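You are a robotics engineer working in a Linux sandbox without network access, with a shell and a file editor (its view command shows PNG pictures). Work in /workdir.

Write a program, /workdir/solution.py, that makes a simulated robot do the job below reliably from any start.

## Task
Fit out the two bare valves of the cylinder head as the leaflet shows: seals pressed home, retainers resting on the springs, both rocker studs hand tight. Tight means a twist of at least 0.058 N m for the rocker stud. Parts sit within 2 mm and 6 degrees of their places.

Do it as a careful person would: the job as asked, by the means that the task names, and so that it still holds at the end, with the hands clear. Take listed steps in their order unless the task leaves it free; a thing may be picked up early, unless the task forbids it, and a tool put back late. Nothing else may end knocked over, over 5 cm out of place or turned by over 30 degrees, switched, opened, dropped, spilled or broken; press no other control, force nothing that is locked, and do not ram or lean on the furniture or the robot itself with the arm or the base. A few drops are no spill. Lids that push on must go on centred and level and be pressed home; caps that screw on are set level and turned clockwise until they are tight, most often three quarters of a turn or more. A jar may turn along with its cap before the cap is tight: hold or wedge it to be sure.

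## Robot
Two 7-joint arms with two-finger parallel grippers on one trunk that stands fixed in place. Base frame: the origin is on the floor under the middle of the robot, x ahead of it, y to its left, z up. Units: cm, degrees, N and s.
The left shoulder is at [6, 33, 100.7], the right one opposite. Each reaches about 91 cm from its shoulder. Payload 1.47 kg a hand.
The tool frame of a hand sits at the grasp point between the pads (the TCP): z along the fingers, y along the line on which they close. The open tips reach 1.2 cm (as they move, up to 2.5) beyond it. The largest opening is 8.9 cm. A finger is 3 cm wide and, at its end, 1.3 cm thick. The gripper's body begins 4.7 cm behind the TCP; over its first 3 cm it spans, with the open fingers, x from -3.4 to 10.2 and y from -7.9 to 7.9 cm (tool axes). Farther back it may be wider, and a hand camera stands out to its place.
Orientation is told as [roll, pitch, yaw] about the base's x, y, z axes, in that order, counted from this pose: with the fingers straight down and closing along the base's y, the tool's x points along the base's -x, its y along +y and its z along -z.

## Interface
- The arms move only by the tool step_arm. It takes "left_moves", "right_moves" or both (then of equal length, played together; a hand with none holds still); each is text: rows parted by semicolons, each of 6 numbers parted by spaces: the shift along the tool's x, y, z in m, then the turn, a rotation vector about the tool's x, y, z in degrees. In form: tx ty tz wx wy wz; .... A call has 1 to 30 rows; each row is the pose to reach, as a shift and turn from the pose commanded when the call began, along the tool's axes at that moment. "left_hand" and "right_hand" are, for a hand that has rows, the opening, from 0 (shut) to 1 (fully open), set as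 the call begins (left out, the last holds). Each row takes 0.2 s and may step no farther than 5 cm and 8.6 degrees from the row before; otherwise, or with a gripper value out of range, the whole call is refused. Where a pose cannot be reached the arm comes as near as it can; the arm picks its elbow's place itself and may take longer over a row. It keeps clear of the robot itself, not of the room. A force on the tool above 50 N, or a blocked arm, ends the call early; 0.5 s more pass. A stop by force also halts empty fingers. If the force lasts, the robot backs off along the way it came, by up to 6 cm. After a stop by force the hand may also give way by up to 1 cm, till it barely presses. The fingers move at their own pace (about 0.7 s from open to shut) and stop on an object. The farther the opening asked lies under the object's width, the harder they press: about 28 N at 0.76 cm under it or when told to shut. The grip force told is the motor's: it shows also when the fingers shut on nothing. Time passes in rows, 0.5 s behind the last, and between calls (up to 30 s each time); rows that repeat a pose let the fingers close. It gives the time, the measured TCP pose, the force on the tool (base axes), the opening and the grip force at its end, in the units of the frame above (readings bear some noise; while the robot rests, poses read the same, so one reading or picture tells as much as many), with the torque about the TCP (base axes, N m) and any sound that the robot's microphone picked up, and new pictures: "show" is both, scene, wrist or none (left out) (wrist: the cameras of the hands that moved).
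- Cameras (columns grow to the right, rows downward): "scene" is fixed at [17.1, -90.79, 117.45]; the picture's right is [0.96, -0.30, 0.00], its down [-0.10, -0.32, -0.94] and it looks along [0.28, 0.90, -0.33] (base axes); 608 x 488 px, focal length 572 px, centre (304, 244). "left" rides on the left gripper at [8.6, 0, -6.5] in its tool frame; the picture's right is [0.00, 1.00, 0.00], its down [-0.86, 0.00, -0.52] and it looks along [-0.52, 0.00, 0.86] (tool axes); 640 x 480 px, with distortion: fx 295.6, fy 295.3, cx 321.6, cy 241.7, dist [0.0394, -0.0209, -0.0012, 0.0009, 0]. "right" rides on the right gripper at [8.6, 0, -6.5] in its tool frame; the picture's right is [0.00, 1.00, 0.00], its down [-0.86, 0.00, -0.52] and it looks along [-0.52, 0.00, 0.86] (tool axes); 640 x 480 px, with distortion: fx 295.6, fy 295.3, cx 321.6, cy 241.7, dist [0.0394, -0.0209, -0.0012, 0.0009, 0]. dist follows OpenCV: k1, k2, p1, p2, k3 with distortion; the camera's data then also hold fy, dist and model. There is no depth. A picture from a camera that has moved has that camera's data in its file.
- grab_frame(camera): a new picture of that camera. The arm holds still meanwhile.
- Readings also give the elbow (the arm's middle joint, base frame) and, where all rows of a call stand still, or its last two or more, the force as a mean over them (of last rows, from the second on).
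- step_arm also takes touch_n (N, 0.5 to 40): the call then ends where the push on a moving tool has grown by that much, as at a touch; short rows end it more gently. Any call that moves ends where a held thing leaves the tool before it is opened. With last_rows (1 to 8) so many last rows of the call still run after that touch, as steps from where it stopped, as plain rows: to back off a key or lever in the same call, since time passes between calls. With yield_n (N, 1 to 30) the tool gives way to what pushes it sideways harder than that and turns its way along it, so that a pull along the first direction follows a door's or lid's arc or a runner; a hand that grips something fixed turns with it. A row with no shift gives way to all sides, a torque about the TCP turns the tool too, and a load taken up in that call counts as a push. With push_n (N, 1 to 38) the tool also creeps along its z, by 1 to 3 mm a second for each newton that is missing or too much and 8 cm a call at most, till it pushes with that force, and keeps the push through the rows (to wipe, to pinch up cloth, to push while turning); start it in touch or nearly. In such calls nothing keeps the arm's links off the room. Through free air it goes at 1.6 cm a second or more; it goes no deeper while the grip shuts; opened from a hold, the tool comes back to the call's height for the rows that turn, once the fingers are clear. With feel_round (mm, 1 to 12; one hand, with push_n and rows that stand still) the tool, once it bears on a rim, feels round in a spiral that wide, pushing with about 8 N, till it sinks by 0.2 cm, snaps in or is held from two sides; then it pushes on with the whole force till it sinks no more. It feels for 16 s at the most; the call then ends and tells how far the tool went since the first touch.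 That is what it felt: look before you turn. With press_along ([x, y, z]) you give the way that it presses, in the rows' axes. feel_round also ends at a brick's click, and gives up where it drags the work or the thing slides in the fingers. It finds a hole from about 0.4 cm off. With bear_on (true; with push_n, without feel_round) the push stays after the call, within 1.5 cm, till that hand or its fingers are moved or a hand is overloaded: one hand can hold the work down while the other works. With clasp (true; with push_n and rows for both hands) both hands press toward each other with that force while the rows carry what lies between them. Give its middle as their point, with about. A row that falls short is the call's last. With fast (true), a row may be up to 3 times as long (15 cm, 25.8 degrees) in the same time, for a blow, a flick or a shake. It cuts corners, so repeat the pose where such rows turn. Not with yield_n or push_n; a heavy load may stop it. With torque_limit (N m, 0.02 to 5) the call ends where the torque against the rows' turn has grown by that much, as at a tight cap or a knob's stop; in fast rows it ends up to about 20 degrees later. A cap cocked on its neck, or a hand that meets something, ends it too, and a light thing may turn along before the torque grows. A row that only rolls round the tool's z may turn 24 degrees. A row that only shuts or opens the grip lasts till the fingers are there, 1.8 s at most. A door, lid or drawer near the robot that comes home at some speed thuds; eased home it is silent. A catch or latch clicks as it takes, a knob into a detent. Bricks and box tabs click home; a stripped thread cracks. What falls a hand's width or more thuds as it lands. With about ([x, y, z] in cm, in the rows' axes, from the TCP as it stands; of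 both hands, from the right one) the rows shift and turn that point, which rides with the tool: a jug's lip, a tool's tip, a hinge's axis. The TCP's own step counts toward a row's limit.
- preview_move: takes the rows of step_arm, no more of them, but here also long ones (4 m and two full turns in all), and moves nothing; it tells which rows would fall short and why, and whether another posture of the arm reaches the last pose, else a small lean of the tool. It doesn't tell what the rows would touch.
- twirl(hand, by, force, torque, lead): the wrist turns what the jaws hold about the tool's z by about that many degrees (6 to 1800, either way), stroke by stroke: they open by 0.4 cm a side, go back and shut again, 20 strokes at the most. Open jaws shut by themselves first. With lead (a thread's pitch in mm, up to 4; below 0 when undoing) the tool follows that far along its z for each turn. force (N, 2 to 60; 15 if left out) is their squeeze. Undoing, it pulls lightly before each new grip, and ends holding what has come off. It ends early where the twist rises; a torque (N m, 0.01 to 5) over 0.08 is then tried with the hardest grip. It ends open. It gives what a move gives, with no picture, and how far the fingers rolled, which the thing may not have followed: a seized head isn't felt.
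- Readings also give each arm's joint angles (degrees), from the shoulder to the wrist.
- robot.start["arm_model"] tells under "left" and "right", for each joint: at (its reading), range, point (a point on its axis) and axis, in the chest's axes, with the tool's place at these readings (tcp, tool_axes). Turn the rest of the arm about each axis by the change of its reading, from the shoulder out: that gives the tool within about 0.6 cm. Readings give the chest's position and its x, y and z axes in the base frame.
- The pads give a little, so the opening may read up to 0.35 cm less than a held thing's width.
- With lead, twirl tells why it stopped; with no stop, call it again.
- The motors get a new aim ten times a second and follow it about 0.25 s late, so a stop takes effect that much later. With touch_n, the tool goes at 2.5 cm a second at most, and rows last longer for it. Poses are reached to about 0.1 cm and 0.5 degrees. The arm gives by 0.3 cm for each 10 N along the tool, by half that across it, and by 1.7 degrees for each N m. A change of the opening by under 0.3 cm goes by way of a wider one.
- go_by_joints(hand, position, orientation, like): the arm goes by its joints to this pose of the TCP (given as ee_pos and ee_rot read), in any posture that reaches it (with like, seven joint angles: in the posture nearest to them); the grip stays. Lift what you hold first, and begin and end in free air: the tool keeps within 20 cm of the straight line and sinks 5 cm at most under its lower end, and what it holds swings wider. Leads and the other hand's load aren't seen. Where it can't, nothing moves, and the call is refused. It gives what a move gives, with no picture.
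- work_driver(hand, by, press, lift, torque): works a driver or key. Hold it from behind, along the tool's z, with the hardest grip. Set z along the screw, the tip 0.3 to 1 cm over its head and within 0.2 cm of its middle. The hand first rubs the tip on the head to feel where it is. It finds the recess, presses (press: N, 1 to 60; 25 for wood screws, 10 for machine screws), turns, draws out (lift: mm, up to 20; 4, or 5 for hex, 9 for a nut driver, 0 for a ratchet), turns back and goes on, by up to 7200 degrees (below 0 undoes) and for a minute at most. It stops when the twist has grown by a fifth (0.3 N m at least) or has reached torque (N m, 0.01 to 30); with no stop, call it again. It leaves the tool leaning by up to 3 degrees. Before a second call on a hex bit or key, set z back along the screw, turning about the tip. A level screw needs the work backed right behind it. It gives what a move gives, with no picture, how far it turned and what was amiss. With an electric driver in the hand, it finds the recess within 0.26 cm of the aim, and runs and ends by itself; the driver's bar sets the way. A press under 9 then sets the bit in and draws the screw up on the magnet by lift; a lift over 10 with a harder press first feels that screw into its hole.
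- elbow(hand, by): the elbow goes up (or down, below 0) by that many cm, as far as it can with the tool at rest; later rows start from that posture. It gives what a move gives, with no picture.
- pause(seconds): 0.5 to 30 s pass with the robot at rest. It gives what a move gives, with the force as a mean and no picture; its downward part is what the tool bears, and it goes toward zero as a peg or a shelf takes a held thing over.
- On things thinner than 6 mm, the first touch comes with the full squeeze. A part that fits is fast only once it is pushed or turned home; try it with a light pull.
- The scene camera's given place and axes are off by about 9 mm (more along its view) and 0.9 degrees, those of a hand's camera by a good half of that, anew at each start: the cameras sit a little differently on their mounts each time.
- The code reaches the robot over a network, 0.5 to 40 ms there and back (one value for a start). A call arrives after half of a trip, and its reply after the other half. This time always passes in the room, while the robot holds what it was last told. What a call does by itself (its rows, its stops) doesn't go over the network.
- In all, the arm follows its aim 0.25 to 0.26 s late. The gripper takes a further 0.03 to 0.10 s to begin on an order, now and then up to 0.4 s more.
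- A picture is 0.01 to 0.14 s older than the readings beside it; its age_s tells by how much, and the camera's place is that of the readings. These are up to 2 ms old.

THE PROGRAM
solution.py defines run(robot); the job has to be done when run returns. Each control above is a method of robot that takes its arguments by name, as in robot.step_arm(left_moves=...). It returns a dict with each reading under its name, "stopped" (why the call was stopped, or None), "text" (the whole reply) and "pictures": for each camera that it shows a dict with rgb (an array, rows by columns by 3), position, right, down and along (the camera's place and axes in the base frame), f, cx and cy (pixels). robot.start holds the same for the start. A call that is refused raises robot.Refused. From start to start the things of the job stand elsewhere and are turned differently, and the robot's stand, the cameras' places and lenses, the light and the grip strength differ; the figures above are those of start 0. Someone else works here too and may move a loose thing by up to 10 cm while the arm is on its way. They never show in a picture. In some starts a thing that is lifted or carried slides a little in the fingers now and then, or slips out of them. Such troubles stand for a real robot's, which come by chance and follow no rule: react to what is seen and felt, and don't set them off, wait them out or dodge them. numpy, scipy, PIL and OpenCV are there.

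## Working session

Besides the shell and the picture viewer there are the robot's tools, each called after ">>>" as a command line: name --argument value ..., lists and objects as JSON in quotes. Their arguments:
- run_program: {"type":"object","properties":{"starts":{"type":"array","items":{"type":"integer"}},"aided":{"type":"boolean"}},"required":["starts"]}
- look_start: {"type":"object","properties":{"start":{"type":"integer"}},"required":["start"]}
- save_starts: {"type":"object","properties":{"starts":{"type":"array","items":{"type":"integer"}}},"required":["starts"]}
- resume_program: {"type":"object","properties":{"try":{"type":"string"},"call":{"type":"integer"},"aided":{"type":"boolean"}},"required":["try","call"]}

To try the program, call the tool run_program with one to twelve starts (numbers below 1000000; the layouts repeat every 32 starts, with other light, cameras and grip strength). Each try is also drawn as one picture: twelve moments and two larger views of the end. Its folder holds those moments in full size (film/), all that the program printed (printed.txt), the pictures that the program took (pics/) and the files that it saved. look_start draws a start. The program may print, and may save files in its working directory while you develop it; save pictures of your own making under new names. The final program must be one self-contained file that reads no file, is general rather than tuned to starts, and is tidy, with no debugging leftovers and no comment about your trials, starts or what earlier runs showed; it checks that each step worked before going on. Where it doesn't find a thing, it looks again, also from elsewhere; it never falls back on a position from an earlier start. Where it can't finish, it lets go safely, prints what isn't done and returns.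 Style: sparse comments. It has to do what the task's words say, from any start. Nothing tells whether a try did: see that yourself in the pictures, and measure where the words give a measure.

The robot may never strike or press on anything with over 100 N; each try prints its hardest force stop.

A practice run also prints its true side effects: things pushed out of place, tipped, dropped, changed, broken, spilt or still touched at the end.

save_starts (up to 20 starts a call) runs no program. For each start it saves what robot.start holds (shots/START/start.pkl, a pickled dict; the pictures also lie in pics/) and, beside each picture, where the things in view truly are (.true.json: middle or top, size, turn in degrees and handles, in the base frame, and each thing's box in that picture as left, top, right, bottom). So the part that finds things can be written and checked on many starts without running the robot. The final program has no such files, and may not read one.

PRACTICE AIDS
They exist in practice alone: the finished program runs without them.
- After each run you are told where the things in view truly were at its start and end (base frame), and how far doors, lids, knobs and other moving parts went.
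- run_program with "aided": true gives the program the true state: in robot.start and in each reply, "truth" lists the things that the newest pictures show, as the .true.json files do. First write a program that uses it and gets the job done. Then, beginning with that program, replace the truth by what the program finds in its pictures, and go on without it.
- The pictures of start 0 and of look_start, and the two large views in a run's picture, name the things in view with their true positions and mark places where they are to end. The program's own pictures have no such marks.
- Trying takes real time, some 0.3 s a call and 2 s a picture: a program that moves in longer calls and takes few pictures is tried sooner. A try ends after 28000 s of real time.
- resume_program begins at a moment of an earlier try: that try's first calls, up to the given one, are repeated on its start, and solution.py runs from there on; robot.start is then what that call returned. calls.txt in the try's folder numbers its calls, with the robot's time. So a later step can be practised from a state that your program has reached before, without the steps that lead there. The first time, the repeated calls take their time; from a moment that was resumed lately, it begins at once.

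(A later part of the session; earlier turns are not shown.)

```bash
cd /workdir; wc -l src/*.py; cat src/a_base.py; cat src/e_arm.py
```

```text
   81 src/a_base.py
  176 src/b_view.py
  215 src/c_shape.py
  247 src/d_see.py
  200 src/e_arm.py
  205 src/f_plan.py
  498 src/g_job.py
 1622 total
"""Fits the valve gear to the two bare valves of the cylinder head, as the leaflet shows.

All places are in the head's frame, in cm: the origin lies on the deck, on the line of the
valves and at mid length; x points away from the robot, y to its left, z up.
"""
import re
from collections import namedtuple
from functools import cache, reduce
from itertools import product

import cv2
import numpy as np
from scipy.ndimage import map_coordinates
from scipy.spatial.transform import Rotation

X, Y, Z = np.eye(3)
DOWN = np.diag([-1.0, 1.0, -1.0])
SIDES = ("left", "right")

TABLE, RACK_TOP, RACK_X = -11.2, -9.6, -17.0
VALVES = {"left": 7.955, "right": 3.215}
FITTED = np.array([-19.12, -14.38, -7.955, -3.215, 14.38, 19.12])
STEM_TOP, GUIDE_TOP, STUD_X, BOSS_TOP = 5.2, 1.8, 4.6, 2.2
# Drilled holes that serve as landmarks: x, y, z, radius.
HOLES = np.array(
    [(-8.165, s * y, -3.5, 0.63) for y in (5.795, 16.49, 23.48) for s in (-1, 1)]
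    + [(x, s * 10.985, 1.06, 0.29) for x in (-5.075, 8.92) for s in (-1, 1)]
    + [(-2.59, k * 11.165, 0, 0.63) for k in range(-2, 3)]
    + [(6.595, k * 11.17, 0, 0.62) for k in range(-1, 2)]
    + [(STUD_X, y, BOSS_TOP, 0.53) for y in VALVES.values()]
    + [(RACK_X, y, RACK_TOP, 0.53) for y in (-13.6, -17.2)])


class Trouble(Exception):
    """A step did not work out."""


class Lost(Trouble):
    """A part is not where it was thought to be."""


def norm(v):
    return np.linalg.norm(v, axis=-1)


def unit(v):
    return v / (norm(v)[..., None] + 1e-12)


def turn(vector):
    return cv2.Rodrigues(np.asarray(vector, float))[0]


def about(axis, degrees):
    return turn(axis * np.radians(degrees))


def angle(a, b):
    return np.degrees(np.arccos(np.clip(np.sum(a * b, -1), -1, 1)))


def wrap(degrees):
    return (degrees + 180) % 360 - 180


def frame_of(axis):
    """The least turn that takes the z axis to this one."""
    side = np.cross(Z, axis)
    return about(unit(side) if norm(side) > 1e-6 else X, angle(Z, axis))


def hand_axes(yaw, tilt):
    """Fingers down, camera toward the robot at yaw 0; a positive tilt raises the camera."""
    return about(Z, yaw) @ about(Y, tilt) @ DOWN


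def tip_reach(gap):
    """How far the fingertips lie beyond the TCP at this opening."""
    return np.sqrt(5.5 ** 2 - (gap / 2 - 0.9) ** 2) - 3.0


# ---------------------------------------------------------------- arms

class Arm:
    """One arm. Every move starts from the latest reading, so errors do not add up."""

    def __init__(self, robot, side, calibration):
        self.robot, self.side, self.calibration = robot, side, calibration
        self.sign = 1 if side == "left" else -1
        self.model = robot.start["arm_model"][side]
        self.base = np.array(robot.start["chest position"]) + self.model["point"][0]
        self.held = self.taken = self.grip = None
        self.width, self.heard, self.barred = 0.0, "", []
        self.note(robot.start)

    def note(self, reply):
        """Takes in a reply. The joint angles give the TCP with less noise than its own reading."""
        model, side = self.model, self.side
        tcp = np.array(model["tcp"], float)
        for now, then, point, axis in [*zip(reply[side + "_joint angles"], model["at"], model["point"], model["axis"])][::-1]:
            tcp = point + about(np.array(axis), now - then) @ (tcp - point)
        tcp = reply["chest position"] + tcp @ np.array(reply["chest axes"])
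        self.reading = (0.75 * tcp + 0.25 * np.array(reply[side + "_ee_pos"]),
                        Rotation.from_euler("xyz", reply[side + "_ee_rot"], degrees=True).as_matrix() @ DOWN)
        self.reply, self.gap, self.stopped = reply, reply[side + "_finger_gap"], reply.get("stopped") or ""
        self.position, self.axes = self.calibration.to_head(*self.reading)

    def view(self):
        return View(self.reply, self.side, self.reading)

    @property
    def shoulder(self):
        return self.calibration.to_head(self.base)[0]

    def outward(self, position, axes):
        """The yaw at which the camera faces away from the shoulder, mid-range for the wrist."""
        way = position - 24.7 * axes[..., 2] - self.shoulder
        return np.degrees(np.arctan2(way[..., 1], way[..., 0])) + 180

    def twist(self, position, axes):
        yaw = np.degrees(np.arctan2(-axes[..., 1, 0] - axes[..., 0, 1], axes[..., 1, 1] - axes[..., 0, 0]))
        return wrap(yaw - self.outward(position, axes))

    def stretch(self, position, axes):
        """The distance from the shoulder to the wrist."""
        fingers = axes[..., 2]
        way = position - 24.7 * fingers - self.shoulder
        return norm(way - 7.6 * unit(way - fingers * np.sum(way * fingers, -1, keepdims=True)))

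    def effort(self, position, axes):
        """Nil in the middle of the arm's range, endless beyond it."""
        stretch, twist = self.stretch(position, axes), np.abs(self.twist(position, axes))
        out = (stretch > 64.2) | (stretch < 19) | (twist > 140)
        for spot, barred in self.barred:
            out = out | (norm(position - spot) < 8) & ((axes * barred).sum((-1, -2)) > 2.7)
        return np.where(out, np.inf, ramp(stretch, 61, 64) ** 2 + ramp(-stretch, -30, -19) ** 2 + 0.5 * ramp(twist, 70, 140) ** 2)

    def path(self, start, end, pace=4.5, turn_pace=8.0):
        """Poses from one pose to another; the wrist turns the way that its range allows."""
        twists = [self.twist(*start), self.twist(*end)]
        wrist = self.sign * self.reply[self.side + "_joint angles"][6]
        for k, (position, axes) in enumerate((start, end)):
            if abs(wrist - twists[k]) > 250 and np.trace(axes.T @ self.axes) > 2.9:
                twists[k] += np.copysign(360, wrist)
        yaws = np.array(twists) + [self.outward(*start), self.outward(*end)]
        turned = np.hypot(yaws[1] - yaws[0], angle(start[1][:, 2], end[1][:, 2]))
        count = int(np.ceil(max(norm(end[0] - start[0]) / pace, turned / turn_pace, 1)))
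        while True:
            poses = [(start[0] + t * (end[0] - start[0]),
                      frame_of(-unit((1 - t) * start[1][:, 2] + t * end[1][:, 2]))
                      @ hand_axes((1 - t) * yaws[0] + t * yaws[1], 0)) for t in np.linspace(0, 1, count + 1)]
            if all(np.trace(a[1].T @ b[1]) > 1 + 2 * np.cos(np.radians(turn_pace + 0.2)) for a, b in zip(poses, poses[1:])):
                return poses[1:]
            count += 1

    def rows(self, poses):
        rows, last = [], np.zeros(3)
        for position, axes in poses:
            vector = Rotation.from_matrix(self.axes.T @ axes).as_rotvec(degrees=True)
            last = min((vector + k * unit(vector) for k in (0, -360, 360)), key=lambda option: norm(option - last))
            rows.append(" ".join(f"{v:.5f}" for v in (*(position - self.position) @ self.axes / 100, *last)))
        return ";".join(rows)

    def step(self, poses, gap=None, **options):
        options[self.side + "_moves"] = self.rows(poses)
        if gap is not None:
            options[self.side + "_hand"] = float(np.clip(gap / 8.9, 0, 1))
        try:
            self.note(self.robot.step_arm(**options))
        except self.robot.Refused as refusal:
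            raise Trouble(f"a move was refused: {refusal}") from None
        self.heard += str(self.reply.get("heard", ""))
        if self.held and (self.gap < self.width - 0.6 or "left the tool" in self.stopped):
            name, self.held = self.held.shape.name, None
            raise Lost(f"the {name} slipped from the fingers")

    @property
    def pose(self):
        return self.position, self.axes

    @property
    def load(self):
        """The held part where it is now."""
        return self.held.moved(*self.pose)

    def go(self, *stops, gap=None, look=False, pace=4.5, **options):
        """Moves through the poses, or until a touch that comes twice; with look, returns the picture taken at the last one."""
        stops, touch = list(stops), np.inf
        while stops:
            poses, ends = [], []
            for start, end in zip([self.pose] + stops, stops):
                poses += self.path(start, end, pace)
                ends.append(len(poses))
            count = min(len(poses), 21)
            shown = look and count == len(poses)
            self.step(poses[:count] + poses[-1:] * shown, gap, **options, **{"show": "wrist"} if shown else {})
            position, axes = poses[count - 1]
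            if self.stopped and "touch_n" in options or "left the tool" in self.stopped:
                if norm(self.position - touch) < 0.4 or "limit" in self.stopped:
                    return None
                touch, count = self.position, int(re.search(r"row (\d+)", self.stopped)[1]) - 1
            elif self.stopped or norm(self.position - position) > 1.3 or np.trace(axes.T @ self.axes) < 2.99:
                raise Trouble(f"the {self.side} arm was held up: {self.stopped or 'out of reach'}")
            stops = [stop for stop, end in zip(stops, ends) if end > count]
        if look:
            view = self.view()
            view.holes = self.calibration.place(view)
            self.position, self.axes = view.tool
            return view

    def shift(self, way, **options):
        return self.go((self.position + way, self.axes), **options)

    def settle(self, position, axes):
        """Goes to the pose until a touch, and again while it is off; tells how far off it remains."""
        for _ in range(3):
            self.go((position, axes), touch_n=3, pace=0.3)
            if self.stopped or np.abs(self.position - position).max() < 0.11:
                break
        return norm(self.position - position)

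    def reaches(self, stops):
        """Asks the robot whether the arm can go through these poses."""
        poses = [pose for start, end in zip([self.pose] + stops, stops) for pose in self.path(start, end, 25, 50)]
        try:
            text = self.robot.preview_move(**{self.side + "_moves": self.rows(poses)})["text"]
            if "fall short" in text: log(text[:200])  #DEV
            return "fall short" not in text
        except self.robot.Refused:
            return True

    def over(self, start, end, parts, held=None):
        """The stops on a way from pose to pose that keeps the hand, and what it holds, clear of everything."""
        points = np.r_[finger_points(self.gap, 1), BODY, held.place(held.shape.faces) if held else BODY[:1]]
        low, high = sorted((start[0][2], end[0][2]))
        ways = []
        for level in np.r_[np.arange(low, high, 2), high + np.arange(0, 16, 2)]:
            a, b = [(np.r_[position[:2], max(position[2], level)], axes) for position, axes in (start, end)]
            positions, axes = map(np.array, zip(a, *self.path(a, b, 1.5, 6)))
            world = positions[:, None] + points @ axes.swapaxes(1, 2)
            free = np.minimum(clearance(world, parts), world[..., 2] - TABLE - 6).min(1)
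            needs = np.minimum(*[free[k] + 0.1 * norm(positions - positions[k]) - 0.1 for k in (0, -1)])
            lack = max((np.clip(needs, 0.8, 2.5) - free).max(), 0) + ramp(self.stretch(positions, axes).max(), 64.2, 65)
            ways.append((lack + 0.01 * level, [a] * bool(level > start[0][2]) + [b] + [end] * bool(level > end[0][2])))
            if lack == 0:
                break
        return min(ways, key=lambda way: way[0])[1]

    def eye_at(self, eye, yaw, tilt):
        """The pose that brings the camera there, or as near as the arm reaches."""
        axes = hand_axes(yaw, tilt)
        position = np.array(eye, float) - axes @ self.calibration.mount(self.side)[0]
        while self.stretch(position, axes) > 62.5:
            position = position + unit((self.shoulder - position) * [1, 1, 0])
        return position, axes

    def parked(self):
        spot = self.shoulder + [32, 34 * self.sign, 4]
        return spot, hand_axes(self.outward(spot, DOWN) + np.clip(self.twist(*self.pose), -120, 120), 0)

    @property
    def wound(self):
        """Whether the shoulder has swung over into the posture that has little range left."""
        _, second, third = self.reply[self.side + "_joint angles"][:3]
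        return abs(third) > (90 if second < 0 else 140)

    def ease(self, unwind=False):
        """Raises an elbow that has drifted aside; in open air, a wound-up arm takes a new posture."""
        side = self.side
        try:
            if unwind and self.wound:
                log('unwind', side, self.reply[side + '_joint angles'])  #DEV
                self.note(self.robot.go_by_joints(hand=side, position=self.reply[side + "_ee_pos"],
                                                  orientation=self.reply[side + "_ee_rot"], like=[-45, 20, 0, 90, 0, 70, 0]))
                log('   ->', self.reply[side + '_joint angles'], self.stopped)  #DEV
            if 35 < abs(self.reply[side + "_joint angles"][2]) < 90:
                self.note(self.robot.elbow(hand=side, by=20))
        except self.robot.Refused as refusal:
            print(refusal)
```

```bash
cd /workdir; cat src/f_plan.py
```

```text
# ---------------------------------------------------------------- planning

def box(*spans):
    """Points on the edges and the near face of a box on the hand; the last span counts back from the TCP."""
    grid = np.stack(np.meshgrid(*[np.linspace(a, b, 2 + int((b - a) / 1.6)) for a, b in spans]), -1).reshape(-1, 3)
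    ends = (grid == grid.min(0)) | (grid == grid.max(0))
    return grid[(ends.sum(1) > 1) | (grid[:, 2] == spans[2][0])] * [1, 1, -1]


# A finger's edges, from its tip up to its heel: half its width, how far out from the pad, how far from the tip.
FINGER = ([(1.5, out, 0) for out in (0, 0.5, 1.05)] + [(1.5, out, h) for out in (0, 1.3) for h in (0.4, 1, 1.6, 2.3, 3)]
          + [(1.78, out, h) for out in (0.2, 1.8) for h in (3.6, 4.6, 5.8)] + [(1.78, 1, 3.6)]
          + [(0.9, 2.4, 4.1), (0.9, 3, 4.1), (0.9, 3.6, 4.1), (0.9, 3.9, 4.5), (0.9, 3.9, 5.5), (0.9, 3.7, 6.6)])
# The gripper's body, its plug, the camera with its stalk, and the wrist.
BODY = np.concatenate([box((-2.6, 3), (-5.2, 5.2), (4.7, 15)), box((-5.5, -3.4), (-1.7, 1.7), (8, 12)),
                       box((8.4, 10.2), (-1.3, 1.3), (6.1, 9.8)), box((3, 11.1), (-1.3, 1.3), (7.7, 10)),
                       ring(4.5, -16, 12)[0], ring(6, -22, 12)[0]])
SPINS = np.array([about(Z, yaw) for yaw in range(0, 360, 10)])
TILTS = (0, 6, 12, 18, 25, 32, 38, 45, 52, 58, 75, 90, 105, 114, 122, 135, 148)
RISE = 6.0


def finger_points(gap, spacing=0.5):
    """Points on both fingers, in the tool's frame."""
    return finger_outline(spacing) + np.outer(np.sign(finger_outline(spacing)[:, 1]), Y) * gap / 2 + tip_reach(gap) * Z


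@cache
def finger_outline(spacing):
    return np.array([(x, side * (out + 1e-6), -height) for half, out, height in FINGER for side in (-1, 1)
                     for x in np.linspace(-half, half, 1 + round(2 * half / spacing / (1 + (height > 2) / 2)))])


def hand_room(position, axes, gap, parts, whole=True):
    """How much room each point of the hand, or of its fingertips, has beyond what it needs. Poses may be stacked."""
    points = finger_points(gap)
    needs = 0.03 + 0.05 * (tip_reach(gap) - points[:, 2])
    if whole:
        points, needs = np.r_[points, BODY], np.r_[needs, np.full(len(BODY), 0.45)]
    else:
        points, needs = points[needs < 0.09], needs[needs < 0.09]
    return clearance(position[..., None, :] + points @ np.swapaxes(axes, -1, -2), parts) - needs


def tightness(room):
    return np.inf if room.min() < 0 else 0.7 * np.exp(-room.min() / 0.35) + 0.02 * np.exp(-room / 0.5).sum() ** 0.7


def along(way):
    """Offsets along a way, and on upward from its end."""
    legs = [np.linspace(a, b, 1 + int(norm(b - a) / 1.1), endpoint=False) for a, b in zip(way, way[1:])]
    return np.concatenate(legs + [way[-1] + np.outer([0, 2, 4.5, 8, 12], Z)])


class Grip:
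    """How a part sits in the hand: the tilt between their axes, and where on the pads its hold lies."""

    def __init__(self, shape, hold, tilt, depth, shift, yaw=0):
        height, self.width, low, high = hold
        self.tilt, self.axes = tilt, hand_axes(yaw, tilt)
        tip = shape.anchor + Z * height + self.axes @ [shift, 0, depth]
        self.position = tip - self.axes[:, 2] * tip_reach(self.width)
        self.cost = np.inf
        fingers = self.position + finger_points(self.width + 0.25, 0.25) @ self.axes.T
        for aside in (0, -0.3, 0.3) if shape.distance(fingers).min() > 0.1 else ():
            band = (shape.anchor + Z * np.linspace(low, high, 40)[:, None] + aside * X - tip) @ self.axes
            depths = -band[(np.abs(band[:, 0]) < 1.4) & (band[:, 2] < 0), 2]
            share = min(len(depths) / 40 * (high - low) / min(high - low, 1.4), 1)
            if share > 0.25:
                self.cost = min(self.cost, 4 * (1 - share) + 3 * (1 - min(depths.max() / 0.5, 1)) + 10 * abs(aside)
                                + 0.4 * abs(shift) + 0.3 * shape.holds.index(hold) + min(abs(tilt), 45) / 60)

    @staticmethod
    @cache
    def all(shape):
        tilts = [tilt for tilt in sorted({*TILTS, *np.negative(TILTS)}) if abs(tilt) < 60 or shape.height > 1.3]
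        depths = (-0.3, -0.13, 0.03, 0.16, 0.3, 0.5) if shape.height < 2 else (0.03, 0.3, 0.55, 0.9)
        shifts = (0, -0.5, 0.5, -1, 1) + (-1.4, 1.4) * (shape is SEAL)
        grips = [Grip(shape, *way) for way in product(shape.holds, tilts, depths, shifts, (0,) if shape.round else (0, 180))]
        return sorted((grip for grip in grips if grip.cost < np.inf), key=lambda grip: grip.cost)

    def pose(self, part, spin):
        axes = part.axes @ spin
        return part.position + axes @ self.position, axes @ self.axes


# A way is a list of offsets from the hand's pose at the part: one for the open hand, one for it with the part.
Access = namedtuple("Access", "cost spin gap empty laden")
Target = namedtuple("Target", "part drop cost final")
Carry = namedtuple("Carry", "cost arm part grip pick target place")


class Planner:
    """Finds the grip and the arm with which a part can be taken and put somewhere else."""

    def __init__(self, arms, others, active):
        self.arms, self.others, self.active, self.known = arms, others, active, {}

    def access(self, part, grip, arm, drop=None):
        """The best way for the arm to pick the part up or, given the drop that is allowed, to put it down."""
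        key = part, grip, drop
            spins = SPINS if part.shape.round else SPINS[:1]
            positions, axes = grip.pose(part, spins)
            positions = positions + Z * (drop or 0)
            costs = (angle(axes[..., 2], -Z) / 45) ** 2
            costs[costs > 2.1] = np.inf
            for gap, whole in ((grip.width, False), (grip.width + 0.7, False), (grip.width + 0.7, True)):
                if (free := costs < np.inf).any():
                    room = hand_room(positions[free], axes[free], gap, self.others, whole)
                    costs[free] += np.where(room.min(1) < 0, np.inf, 0)
            self.known[key] = spins, positions, axes, costs, {}
        spins, positions, axes, costs, ways = self.known[key]
        costs = costs + arm.effort(positions, axes)
        best = None
        for k in np.argsort(costs):
            if costs[k] >= (best.cost - 0.3 if best else np.inf):
                break
            if k not in ways:
                ways[k] = self.ways(part, grip, positions[k], axes[k], drop is None)
            if ways[k]:
                cost, gap, empty, laden = ways[k]
                cost += costs[k] + arm.effort(positions[k] + [empty[-1], laden[-1]] + 0.5 * Z, axes[k]).max()
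                if cost < (best.cost if best else np.inf):
                    best = Access(cost, spins[k], gap, empty, laden)
        return best

    def ways(self, part, grip, position, axes, picking):
        """The opening and the ways in and out that leave the hand and the part room, with their cost."""
        ways = [np.array([0 * Z, RISE * Z])]
        back = -axes[:, 2]
        if picking and back[2] < 0.97:
            for side, lift, slant in product((0, -5, 5), (0.3, 2.2), (back, unit(back - 0.6 * Z))):
                ways.append(np.cumsum([0 * Z, 0.2 * Z, side * Y, (lift - 0.2) * Z, (RISE - lift) * slant], 0))
        best = (np.inf,)
        for (k, way), spare in product(enumerate(ways[:5]), (1.3, 0.7)):
            cost = 0.3 * (k > 0) + (spare < 1) * (0.6 if picking else 0.2)
            if cost < best[0] - 0.3:
                cost += tightness(hand_room(position + along(way), axes, grip.width + spare, self.others))
                best = min(best, (cost, grip.width + spare, way), key=lambda option: option[0])
        body = part.place(part.shape.faces)
        for way in [best[2]] + ways if best[0] < np.inf else ():
            room = clearance(body + along(way)[:, None], self.others).min(1)
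            if not picking or (room.min() > min(room[0], 0.2) - 0.05 and room[-6:].min() > min(room[0] + 0.1, 0.2) - 0.05
                               and hand_room(position + along(way), axes, grip.width, self.others).min() > 0):
                return *best, way
        return None

    def carry(self, part, targets):
        """The best carry to any of the targets; a weak grip counts for more on the way to a final place."""
        best, bound = None, np.inf
        for grip in Grip.all(part.shape):
            if grip.cost > bound:
                break
            for arm in self.arms:
                pick = self.access(part, grip, arm)
                for target in targets if pick else ():
                    if place := self.access(target.part, grip, arm, target.drop):
                        cost = (grip.cost + 2 * target.final * max(grip.cost - 2.5, 0) + pick.cost + place.cost
                                + target.cost + 0.3 * (arm is not self.active))
                        if cost < (best.cost if best else np.inf):
                            best = Carry(cost, arm, part, grip, pick, target, place)
                            bound = min(bound, cost - 1.2, grip.cost + 1.5 + target.cost)
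        return best

    def rests(self, shape):
        """Places on the open table where a part may be put down for a new grip."""
        spots = np.array([(-24, y, TABLE + 1) for y in range(-24, 25, 2)], float)
        room = np.min([norm(spots - part.middle) for part in self.others] + [np.full(len(spots), 9)], 0)
        room -= np.abs(spots[:, 1] - 5) / 30
        standing, lying = [], []
        for _ in range(2):
            x, y, _ = spots[room.argmax()]
            room[np.abs(spots[:, 1] - y) < 10] = 0
            standing += [Target(resting(shape, x, y, 0, heading), 0.1, 0, False) for heading in ([0] if shape.round else [0, 90, 270])]
            lying += [Target(resting(shape, x, y, 90, heading), 0.7, 1, False) for heading in range(0, 360, 45) if shape.height > 1.3]
        return standing + lying

    def route(self, part, targets):
        """The first carry on the way to one of the targets: straight there, or by way of the table."""
        def cheapest(carries):
            return min(filter(None, carries), key=lambda carry: carry.cost, default=None)

        starts = [part]
        if part.shape in (SHIM, SPRING):
            starts = [p for p in (part, Part.around(part.shape, part.middle, part.axes @ about(X, 180))) if p.lean < 125]
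        best = cheapest(self.carry(start, targets) for start in starts)
        if best and best.cost < 8:
            return best
        # A small part that lies awkwardly can also be taken askew.
        askew = [Part.around(part.shape, part.middle, about(Z, yaw) @ part.axes)
                 for yaw in (-28, -14, 14, 28) if part.shape is SEAL and 45 < part.lean < 135]
        rests, found = self.rests(part.shape), []
        for group in (starts, askew):
            for rest in rests:
                first = cheapest(self.carry(start, [rest]) for start in group)
                if first and (second := self.carry(rest.part, targets) if targets else first):
                    found.append(first._replace(cost=first.cost + second.cost))
                    if rest.cost == 0 or len(found) > 3:
                        break
            if found or best:
                break
        return cheapest(found + [best])
```

```bash
cd /workdir; cat src/g_job.py
```

```text
# ---------------------------------------------------------------- the job

LEFT, RIGHT = VALVES.values()
THREAD, LEAD = 1.1, 0.19
TIGHT = 0.1
# The parts in their places, in the leaflet's order; the studs as they stand before they are screwed in.
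GOALS = [Part(shape, place) for shape, *place in [
    (SHIM, 0, LEFT, 0), (PLATE, STUD_X, (LEFT + RIGHT) / 2, BOSS_TOP),
    (SEAT, 0, LEFT, 0.15), (SEAT, 0, RIGHT, 0), (STUD, STUD_X, LEFT, 2.15), (STUD, STUD_X, RIGHT, 2.15),
    (SEAL, 0, LEFT, 1.05), (SEAL, 0, RIGHT, 1.05), (SPRING, 0, LEFT, 0.32), (SPRING, 0, RIGHT, 0.17),
    (RETAINER, 0, LEFT, 4.92), (RETAINER, 0, RIGHT, 4.77)]]
STEPS = [*product(["fit"], GOALS[:6]), *product(["screw in", "tighten"], GOALS[4:6]), *product(["fit"], GOALS[6:])]
# For each shape: the height at which it first meets something on its way down, and how far
# above its place it may stop and still be past every rim for sure.
ENTRY = {SHIM: (STEM_TOP, 1.2), PLATE: (BOSS_TOP + 0.3, 0.3), SEAT: (STEM_TOP, 0.45), STUD: (2.5, -9),
         SEAL: (STEM_TOP, 2.0), SPRING: (STEM_TOP, 0.3), RETAINER: (5.4, 0.22)}


def label(goal):
    side = "left" if goal.position[1] > LEFT - 1 else "right"
    return goal.shape.name if goal.shape in (SHIM, PLATE) else f"{side} {goal.shape.name}"


def hand_pose(held, axes, goal):
    """The hand's pose, near these axes, that brings the held part to the goal."""
    if held.shape.round:
        frame = frame_of(axes @ held.axes[:, 2])
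        axes = frame @ frame_of(goal.axes[:, 2] @ frame) @ frame.T @ axes
    else:
        axes = goal.axes @ held.axes.T
    return goal.position - axes @ held.position, axes


def likeliest(parts):
    return max(parts, key=lambda part: part.score)


def plain_to_see(part):
    return part.score > 0.6 * part.shape.sure or part.edge_score > 0.3


def misplacement(part, goal):
    """How far the part is off sideways; for the plate, at the worse of its holes."""
    points = np.outer([0] if part.shape.round else [-2.37, 2.37], Y)
    return norm((part.place(points) - goal.place(points))[:, :2]).max()


class Job:
    def __init__(self, robot):
        self.robot, self.calibration = robot, Calibration(np.zeros(4), [])
        self.arms = [Arm(robot, side, self.calibration) for side in SIDES]
        self.active, self.loose, self.fitted, self.done = None, [], {}, set()
        self.surveys, self.fresh = 0, False

    @property
    def todo(self):
        return [step for step in STEPS if step not in self.done]

    def others(self, part=None):
        return [other for other in [*self.loose, *self.fitted.values()] if other is not part]

    def use(self, arm):
        """Gets the other arm out of this one's way, and this one into a good posture."""
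        if self.active is not arm or arm.wound:
            self.park()
            self.active = arm
            arm.note(arm.reply)
        arm.ease()

    def travel(self, arm, pose, **options):
        for _ in range(2):
            self.use(arm)
            view = arm.go(*arm.over(arm.pose, pose, self.others(), arm.held), **options)
            if arm.held or not arm.wound:
                break
        return view

    def park(self):
        if arm := self.active:
            arm.go(*arm.over(arm.pose, arm.parked(), self.others(), arm.held))
            arm.ease(unwind=True)
        self.active = None

    # ------------------------------------------------------------ looking

    def locate(self):
        """Finds the head in the first pictures, or else from high above the bench."""
        for tilt in (None, 35, 50, 20):
            for arm in self.arms if tilt else ():
                arm.go((np.array([45, 20 * arm.sign, 115]), hand_axes(-20 * arm.sign, tilt - 20)), look=True)
            views = [arm.view() for arm in self.arms]
            found = sorted(((find_head(view), view) for view in views), key=lambda pair: -pair[0][0])
            if found[0][0][0] > 4:
                calibration = Calibration(found[0][0][1:], views)
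                if max([calibration.place(view) for _, view in found]) > 4:
                    break
        else:
            raise Trouble("the cylinder head was not found")
        self.calibration, self.active = calibration, self.arms[0]
        for arm in self.arms:
            arm.calibration = calibration
            arm.note(arm.reply)

    def survey(self):
        """Looks over the bench with both hands and finds the loose parts; each survey looks from new places."""
        offset = np.array([(0, 0, 0), (-2, 4, -2), (2, -5, 1), (0, 2, 3)][self.surveys % 4])
        self.surveys += 1
        views = []
        for arm in sorted(self.arms, key=lambda arm: (arm is self.active) == (self.surveys == 1)):
            s = arm.sign
            poses = [arm.eye_at(offset + (x, y * s, z), yaw * s, tilt) for x, y, z, yaw, tilt in [
                (-20, -6, 15, 90, 12), (-20, 15, 15, 90, 12), (-6, 9, 21, 130, 35), (-6, 5, 21, 230, 35),
                (-23, 12, 15, -90, 12), (-23, 33, 15, -90, 12)]]
            for pose in poses[::-1] if arm.twist(*arm.pose) * s > 0 else poses:
                try:
                    views.append(self.travel(arm, pose, gap=8.9, look=True))
                except Trouble as trouble:
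                    print(trouble)
        for view in views:
            self.calibration.place(view, learn=False)
        sights = [Sight(view) for view in views]
        self.loose, self.fresh = [], True
        for deck in (False, True):
            wanted = [shape for shape in (SHIM, SEAL, SEAT, PLATE, SPRING, STUD, RETAINER) if self.missing(shape)]
            search = wanted and Search(sights, deck)
            for shape in wanted:
                found = search.find(shape, self.missing(shape), self.others())
                self.loose += [part for part in found if part.score > (1 + 0.2 * deck) * shape.sure]
        log('survey', [v.holes for v in views], np.round(self.calibration.state[:3], 2), ' '.join('%s%.2f' % (p.shape.name[-4:], p.score) for p in self.loose))  #DEV
        record_survey(views, self)  #DEV

    def missing(self, shape):
        return sum(goal.shape is shape for goal in GOALS) - sum(part.shape is shape for part in self.others())

    def feel_height(self):
        """Touches the table at a free spot, as the pictures leave its height a millimetre unsure."""
        arm, spot = self.active, Planner(self.arms, self.loose, self.active).rests(SHIM)[0].part.position
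        self.travel(arm, (spot + 9 * Z, hand_axes(arm.outward(spot, DOWN) + 90 * arm.sign, 0)), gap=0)
        arm.go((spot + (tip_reach(0) + 0.8) * Z, arm.axes), touch_n=2)
        arm.shift(-1.5 * Z, touch_n=2, pace=0.1)
        log('felt', bool(arm.stopped), round(arm.reading[0][2] - tip_reach(0) - TABLE, 2), round(self.calibration.state[2], 2))  #DEV
        if arm.stopped and abs(arm.position[2] - tip_reach(0) - TABLE) < 0.6:
            self.calibration.felt_height(arm.reading[0][2] - tip_reach(0) - TABLE)
        arm.shift(7 * Z)

    def sharpen(self, part, view):
        """The loose part as a close view shows it; the parts round it must be where they were, too."""
        sight, others, shape = Sight(view), self.others(part), part.shape
        for other in self.loose if not self.fresh else ():
            if other is not part and sight.shows(other.place(other.shape.faces) + 0.3 * Z, self.others(other)).mean() > 0.9:
                if fit(other, [sight], (0.2, 0.2, 0.05, 1, 1, 1), self.others(other), stages=2).score < 0.35 * other.shape.sure:
                    raise Lost(f"a {other.shape.name} is not where it was")
        if not sight.model(part, others):
            return part
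        tilt = 5 if shape.height < 1 else 3 if 3 < part.lean < 177 else 0.3
        spin = 3 if shape is PLATE or 45 < part.lean < 135 else 0
        seen = likeliest(fit(part, [sight], (play, play, 0.03, tilt, tilt, spin), others) for play in (0.15, 0.45))
        record('pick', view, part, others, seen)  #DEV
        if not plain_to_see(seen):
            raise Lost(f"the {shape.name} is not where it was")
        return seen

    def look_at_load(self, arm, pose, doubt=False):
        """Moves to the pose and sees how the part sits in the fingers: as it was taken, or after a slide."""
        view = arm.go(pose, look=True)
        sights, others, load = [Sight(view)], self.others(), arm.taken.moved(*arm.pose)
        shape = load.shape
        seen = fit(load, sights, (0.12, 0.04, 0.05, 0.4, 2 if shape.height < 1 else 0.6, 0.3), others, arm.axes)
        play = (0.12, 0.05, 0.2, 0.4, 0.6, 0) if shape is STUD and not doubt else (0.25, 0.05, 0.2, 1, 5, 1)
        slid = likeliest(fit(Part(shape, load.position - drop * Z, load.axes), sights, play, others, arm.axes)
                         for drop in (0, 0.45, 0.9))
        record('held', view, load, others, seen)  #DEV
        if slid.score > seen.score + (0.02 if doubt else 0.06):
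            log('SLID %.2f' % slid.score, np.round(slid.middle - load.middle, 2), round(slid.lean))  #DEV
            seen = slid
        arm.held = seen.within(*arm.pose)

    def inspect(self, goal, view):
        """The part at this place as the view shows it, and whether it sits right."""
        shape, sights = goal.shape, [Sight(view)]
        others = [part for part in self.others() if part.shape is not shape or misplacement(part, goal) > 1]
        if shape is PLATE:
            seen = likeliest(fit(goal, sights, (play, play, 0.02, 0.5, 0.5, 10 * play), others) for play in (0.15, 0.45))
        else:
            seen = fit(goal, sights, (0.05, 0.05, 0.1, 1.5, 1.5, 0), others)
        if shape not in (PLATE, STUD):
            high = likeliest(fit(Part(shape, goal.position + lift * Z), sights, (0.1, 0.1, 0.2, 6, 6, 0), others)
                             for lift in np.arange(0.35, ENTRY[shape][0] - goal.position[2] + 0.4, 0.6))
            seen = high if high.score > seen.score + 0.06 else seen
        record('placed', view, goal, others, seen)  #DEV
        if not plain_to_see(seen):
            raise Lost(f"the {label(goal)} is not in its place")
        slack = 0.27 if shape is PLATE else 0.2
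        return seen, misplacement(seen, goal) < slack and seen.position[2] < goal.position[2] + 0.25 and seen.lean < 6

    # ------------------------------------------------------------ handling

    def plan(self, goal):
        """The next part to take, and its carry: toward the goal, or out of the way of the part that is wanted."""
        shape = goal.shape
        parts = sorted((part for part in self.loose if part.shape is shape),
                       key=lambda part: (norm(part.position[:2] - goal.position[:2]) > 1, part.lean > 35))
        if not parts:
            raise Lost(f"no {shape.name} is in sight")
        jobs = [(part, [Target(goal, shape.drop, 0, True)]) for part in parts]
        near = sorted(self.loose, key=lambda other: norm(other.middle - parts[0].middle))
        jobs += [(other, []) for other in near[1:] if norm(other.middle - parts[0].middle) < 7]
        for part, targets in jobs:
            planner = Planner(self.arms, self.others(part), self.active)
            for _ in range(8):
                carry = planner.route(part, targets)
                if not carry:
                    break
                log('plan', describe(carry))  #DEV
                if self.in_reach(part, carry):
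                    return part, carry
        raise Lost(f"there is no way to take the {shape.name}")

    def in_reach(self, part, carry):
        """Asks the robot about the carry, and bars the pose that it cannot reach."""
        arm, grip = carry.arm, carry.grip
        self.use(arm)
        pick, place = grip.pose(carry.part, carry.pick.spin), grip.pose(carry.target.part, carry.place.spin)
        before, after, above = [(pose[0] + way[-1], pose[1]) for pose, way in (
            (pick, carry.pick.empty), (pick, carry.pick.laden), (place, carry.place.laden))]
        first = arm.over(arm.pose, before, self.others()) + [pick, after]
        if arm.reaches(first + arm.over(after, above, self.others(part), carry.part.within(*pick)) + [place]):
            return True
        arm.barred.append(place if arm.reaches(first) else pick)
        return False

    def pick(self, part, carry):
        arm, grip, access = carry.arm, carry.grip, carry.pick
        position, axes = grip.pose(carry.part, access.spin)
        seen = self.sharpen(part, self.travel(arm, (position + access.empty[-1], axes), gap=access.gap, look=True))
        self.loose[self.loose.index(part)], self.fresh = seen, False
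        taken = carry.part.within(part.position, part.axes).moved(seen.position, seen.axes)
        position, axes = hand_pose(carry.part.within(position, axes), axes, taken)
        way = [(position + offset, axes) for offset in access.empty[:0:-1]]
        arm.go(*way[1:], (position + access.empty[1] * min(1, 1.2 / norm(access.empty[1])), axes), touch_n=3)
        if not arm.stopped:
            flat = part.shape is SHIM and hand_room(position, axes, grip.width, (), False).min() < 0.1
            arm.settle(position - 0.4 * flat * Z, axes)
        log('pick off', np.round(arm.position - position, 2), bool(arm.stopped))  #DEV
        if norm(arm.position - position) > 0.55:
            arm.go(*[pose for pose in way[::-1] if pose[0][2] > arm.position[2]], touch_n=6)
            arm.barred.append((position, axes))
            raise Lost(f"the fingers met something on their way to the {part.shape.name}")
        arm.step([arm.pose], gap=0)
        log('grip %.2f/%.2f' % (arm.gap, grip.width), arm.reply[arm.side + '_finger_force'], arm.reply[arm.side + '_force'])  #DEV
        if not -0.45 < arm.gap - grip.width < 0.5:
            arm.step([arm.pose], gap=access.gap)
            arm.go(*way[::-1], touch_n=6)
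            raise Lost(f"the fingers missed the {part.shape.name}")
        arm.held = arm.taken = taken.within(*arm.pose)
        arm.held.position[1] -= arm.held.middle[1]
        arm.width, arm.grip = arm.gap, grip
        self.loose.remove(seen)
        way = [(position + offset, axes) for offset in access.laden[1:]]
        try:
            arm.go(*way, pace=2)
        except Lost:
            arm.go(*[pose for pose in way if pose[0][2] > arm.position[2]], touch_n=6)
            raise

    def release(self, arm, gap):
        arm.held = None
        arm.step([arm.pose], gap=gap)

    def put_down(self, arm, rest, place):
        """Lowers the held part onto the table."""
        position, axes = hand_pose(arm.held, arm.grip.pose(rest, place.spin)[1], rest)
        self.travel(arm, (position + 4 * Z, axes))
        self.look_at_load(arm, (position + 2 * Z, axes))
        position, axes = hand_pose(arm.held, axes, rest)
        arm.go((position + 0.8 * Z, axes), (position - 0.5 * Z, axes), touch_n=2)
        self.loose.append(Part(rest.shape, np.r_[arm.load.position[:2], rest.position[2]], rest.axes))
        log('put down', np.round(arm.load.position - rest.position, 2), truth_near(arm.load, rest))  #DEV
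        self.release(arm, place.gap)
        arm.shift(RISE * Z)

    def insert(self, arm, goal, place):
        """Lines the held part up with its place by sight, then lowers it by touch; if need be, again from another side."""
        hover = Part(goal.shape, np.r_[goal.position[:2], ENTRY[goal.shape][0] + 1.1])
        for attempt in range(3):
            position, axes = hand_pose(arm.held, arm.grip.pose(goal, place.spin)[1], hover)
            self.travel(arm, (position + 2.5 * Z, axes))
            for _ in range(3):
                self.look_at_load(arm, hand_pose(arm.held, axes, hover), attempt > 0)
                if norm(arm.load.position[:2] - goal.position[:2]) < 0.25 and arm.load.lean < 3:
                    break
            arm.settle(*hand_pose(arm.held, axes, Part(goal.shape, hover.position - 0.6 * Z)))
            if self.lower(arm, goal):
                return place
            arm.barred.append(arm.pose)
            arm.shift((hover.position - arm.load.position) * Z)
            place = Planner([arm], self.others(), arm).access(goal, arm.grip, arm, goal.shape.drop) or place
        raise Trouble(f"the {label(goal)} does not go in")

    def lower(self, arm, goal):
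        """Brings the held part down past every rim, feeling round where it rests on one."""
        def miss():
            log('  low', np.round(arm.load.position - goal.position, 2), arm.stopped[-90:-45], arm.heard, arm.reply[arm.side + '_force'], truth_near(arm.load, goal))  #DEV
            return arm.load.position - goal.position

        def press(force, aim=0.0):
            arm.shift(-miss() * [aim, aim, 1] - 0.6 * Z, touch_n=force, pace=1.5)

        shape, slack, arm.heard = goal.shape, ENTRY[goal.shape][1], ""
        press(3, 0.6)
        if shape is STUD and angle(arm.axes[:, 2], -Z) > 40:
            return miss()[2] < 0.2
        if shape is PLATE:
            for _ in range(6):
                if norm(miss()[:2]) < 0.09:
                    break
                arm.shift(0.3 * Z - 0.6 * miss() * [1, 1, 0])
                press(2)
            return miss()[2] < slack
        for _ in range(3):
            before = miss()[2]
            if before < slack:
                break
            arm.step([arm.pose] * 2, push_n=6, feel_round=3, press_along=list(-Z @ arm.axes))
            if miss()[2] > before - 0.15:
                break
        if shape is SEAL:
            if miss()[2] < slack and "snap" not in arm.heard:
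                press(16)
            return "snap" in arm.heard or miss()[2] < 0.15
        if shape is STUD:
            return "two sides" in arm.stopped and miss()[2] < 0.9 and norm(miss()[:2]) < 0.5
        return miss()[2] < max(slack, 0.3)

    def fit_in(self, goal):
        """Does one carry toward the goal; tells whether the part is in its place now."""
        part, carry = self.plan(goal)
        arm = carry.arm
        self.pick(part, carry)
        if not carry.target.final:
            self.put_down(arm, carry.target.part, carry.place)
            return False
        self.release(arm, self.insert(arm, goal, carry.place).gap)
        view = arm.go((np.r_[arm.position[:2], max(arm.position[2] + 5, 11)], arm.axes), look=True)
        seen, right = self.inspect(goal, view)
        if right or "snap" in arm.heard:
            self.fitted[goal] = Part(goal.shape, goal.position)
        else:
            self.loose.append(seen)
        return goal in self.fitted

    def clear(self):
        """After a mishap: lifts the hand, and sets what it still holds down on the table."""
        arm = self.active
        if not arm:
            return
        if not arm.held and arm.gap > 0.3:
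            arm.step([arm.pose], gap=arm.gap + 0.5)
        arm.shift(Z * np.clip(12 - arm.position[2], 0.1, 7), touch_n=8)
        if arm.held:
            planner = Planner([arm], self.others(), arm)
            for rest in planner.rests(arm.held.shape):
                if place := planner.access(rest.part, arm.grip, arm, 0.6):
                    return self.put_down(arm, rest.part, place)
            arm.shift(Z * (TABLE - arm.position[2]), touch_n=3)
            self.release(arm, arm.gap + 1)
            arm.shift(RISE * Z)

    # ------------------------------------------------------------ screwing

    def stroke(self, stud, grips, yaws, gap, sink=0.0):
        """The arm and the grip that can turn the stud farthest at a time, with the first yaw and the span."""
        ways = []
        spins = np.array([about(Z, yaw) for yaw in yaws])
        for grip in grips:
            positions, axes = grip.pose(stud, spins)
            roomy = hand_room(positions - sink * Z, axes, gap, self.others(stud)).min(1) > 0.03
            for arm in self.arms:
                free = roomy & (arm.effort(positions + Z, axes) < 1.3) & (np.abs(arm.twist(positions, axes)) < 120)
                for start, end in np.flatnonzero(np.diff(np.r_[0, free, 0])).reshape(-1, 2):
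                    if (span := min(yaws[start] - yaws[end - 1], 165)) > 25:
                        ways.append((np.log(span) - grip.tilt / 70 + 0.03 * (arm is self.active),
                                     arm, grip, (yaws[start] + yaws[end - 1] + span) / 2, span))
        if not ways:
            raise Trouble(f"the {label(stud)} cannot be turned")
        log('stroke', [(w[1].side, w[2].tilt, int(w[3]), int(w[4])) for w in [max(ways, key=lambda way: way[0])]])  #DEV
        return max(ways, key=lambda way: way[0])[1:]

    def turn_stud(self, arm, stud, degrees, lead=0.0, **options):
        """Turns the hand clockwise about the stud, following the thread's lead."""
        (position, axes), centre = arm.pose, stud.position
        steps = np.linspace(0, degrees, 1 + int(np.ceil(abs(degrees) / (20 if options.get("fast") else 8.3))))[1:]
        arm.step([(centre + about(Z, -a) @ (position - centre) - lead * a / 360 * Z, about(Z, -a) @ axes) for a in steps], **options)
        if arm.stopped:
            raise Trouble(f"the hand was held up at the {label(stud)}: {arm.stopped}")

    def take_hold(self, arm, stud, pose, width):
        arm.go(pose, touch_n=4)
        if norm(arm.position - pose[0]) > 0.5:
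            raise Trouble(f"the fingers met something at the {label(stud)}")
        arm.step([arm.pose], gap=0)
        if abs(arm.gap - width) > 0.35:
            raise Trouble(f"the fingers missed the {label(stud)}")

    def screw_in(self, goal):
        """Runs the stud down by its shank, on which the fingers slip once it is seated."""
        stud, down = self.fitted[goal], Part(STUD, goal.position - THREAD * Z)
        left = stud.position[2] - down.position[2]
        grips = [Grip(STUD, STUD.holds[0], tilt, 0.9, 0) for tilt in TILTS[:9]]
        arm, grip, first, span = self.stroke(stud, grips, np.arange(360, 0, -5), 2.2, left)
        position, axes = grip.pose(stud, about(Z, first))
        self.travel(arm, (position + 3.5 * Z, axes), gap=1.9)
        for turned in np.arange(0, left / LEAD * 360 + 160, span):
            self.take_hold(arm, stud, (position - min(LEAD * turned / 360, left) * Z, axes), grip.width)
            self.turn_stud(arm, stud, span, LEAD)
            arm.step([arm.pose], gap=1.9)
            self.turn_stud(arm, stud, -span, fast=True)
        seen, right = self.inspect(down, arm.shift(5 * Z, look=True))
        log('screwed', truth_near(seen, down))  #DEV
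        stud.position[2] = down.position[2] if right else min(seen.position[2], goal.position[2])
        return right

    def twist_on(self, arm, stud, count):
        """The mean torque with which the stud resists the hand, in N m."""
        replies = [arm.reply] + [self.robot.pause(seconds=0.5) for _ in range(count - 1)]
        lever = turn(Z * self.calibration.state[3]) @ (arm.position - stud.position) / 100
        return np.mean([reply[arm.side + "_torque"][2] + np.cross(lever, reply[arm.side + "_force"])[2] for reply in replies])

    def tighten(self, goal):
        """Turns the stud by its hexagon until it holds the twist. Only the fingers' corners fit in beside the plate's riser."""
        stud = self.fitted[goal]
        grips = [Grip(STUD, STUD.holds[2], tilt, 0.28 - tilt / 43, -1.15) for tilt in range(0, 22, 3)]
        arm, grip, first, span = self.stroke(stud, grips, np.arange(194, 146, -2) + 18 * (stud.position[1] < LEFT - 1), 2.1)
        position, axes = grip.pose(stud, about(Z, first))
        self.travel(arm, (position + 5 * Z, axes), gap=2.6, look=True)
        arm.go((position + 1.3 * Z, axes), touch_n=3)
        for back in (0, 0.05, 0.1, 0.15):
            arm.settle(position + 0.9 * Z - back * X, axes)
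            arm.go((position - 0.7 * Z - back * X, axes), touch_n=3, pace=0.2)
            log('hex off', np.round(arm.position - position, 2), bool(arm.stopped), arm.reply[arm.side + '_force'])  #DEV
            if arm.position[2] < position[2]:
                break
            arm.shift(0.5 * Z)
        self.take_hold(arm, stud, (arm.position + 0.08 * Z, arm.axes), grip.width)
        tight = False
        for _ in range(round(span / 4.6)):
            self.turn_stud(arm, stud, 4.6)
            log('  hex %.3f' % self.twist_on(arm, stud, 1), arm.gap, arm.heard, arm.reply[arm.side + '_force'], [t['yaw'] for t in arm.reply.get('truth', []) if 'stud' in t['name'] and abs(t['centre'][1] - self.calibration.state[1] - stud.position[1]) < 1])  #DEV
            if tight := self.twist_on(arm, stud, 1) > TIGHT - 0.02 and self.twist_on(arm, stud, 5) > TIGHT:
                break
        arm.step([arm.pose], gap=2.4)
        arm.shift(6 * Z, touch_n=6)
        if not tight:
            self.done.remove(("screw in", goal))
        return tight

    # ------------------------------------------------------------ the order of things

    def work(self):
        """Takes the first step that is open, again and again; after a mishap it looks over the bench anew."""
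        actions, patience = {"fit": self.fit_in, "screw in": self.screw_in, "tighten": self.tighten}, dict.fromkeys(STEPS, 12)
        mishap = False
        while steps := [step for step in self.todo if patience[step] > 0 or step[0] != "tighten"]:
            if DEV.get('skip') and patience[steps[0]] < DEV['skip']: log('SKIP', label(steps[0][1])); self.done.add(steps[0]); self.fitted.setdefault(steps[0][1], Part(steps[0][1].shape, steps[0][1].position)); continue  #DEV
            if patience[step := steps[0]] <= 0:
                break
            checkpoint(self)  #DEV
            patience[step] -= 1
            try:
                if mishap:
                    self.clear()
                    self.survey()
                    mishap = False
                elif actions[step[0]](step[1]):
                    self.done.add(step)
                    for arm in self.arms:
                        arm.barred = []
            except Trouble as trouble:
                print(trouble)
                mishap = True


def run(robot):
    job = Job(robot)
    try:
        job.locate()
        job.survey()
        job.feel_height()
        job.work()
    except Trouble as trouble:
        print(trouble)
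    try:
        job.clear()
        job.park()
    except Trouble as trouble:
        print(trouble)
    if job.todo:
        print("not done:", ", ".join(f"{verb} the {label(goal)}" for verb, goal in job.todo))
```

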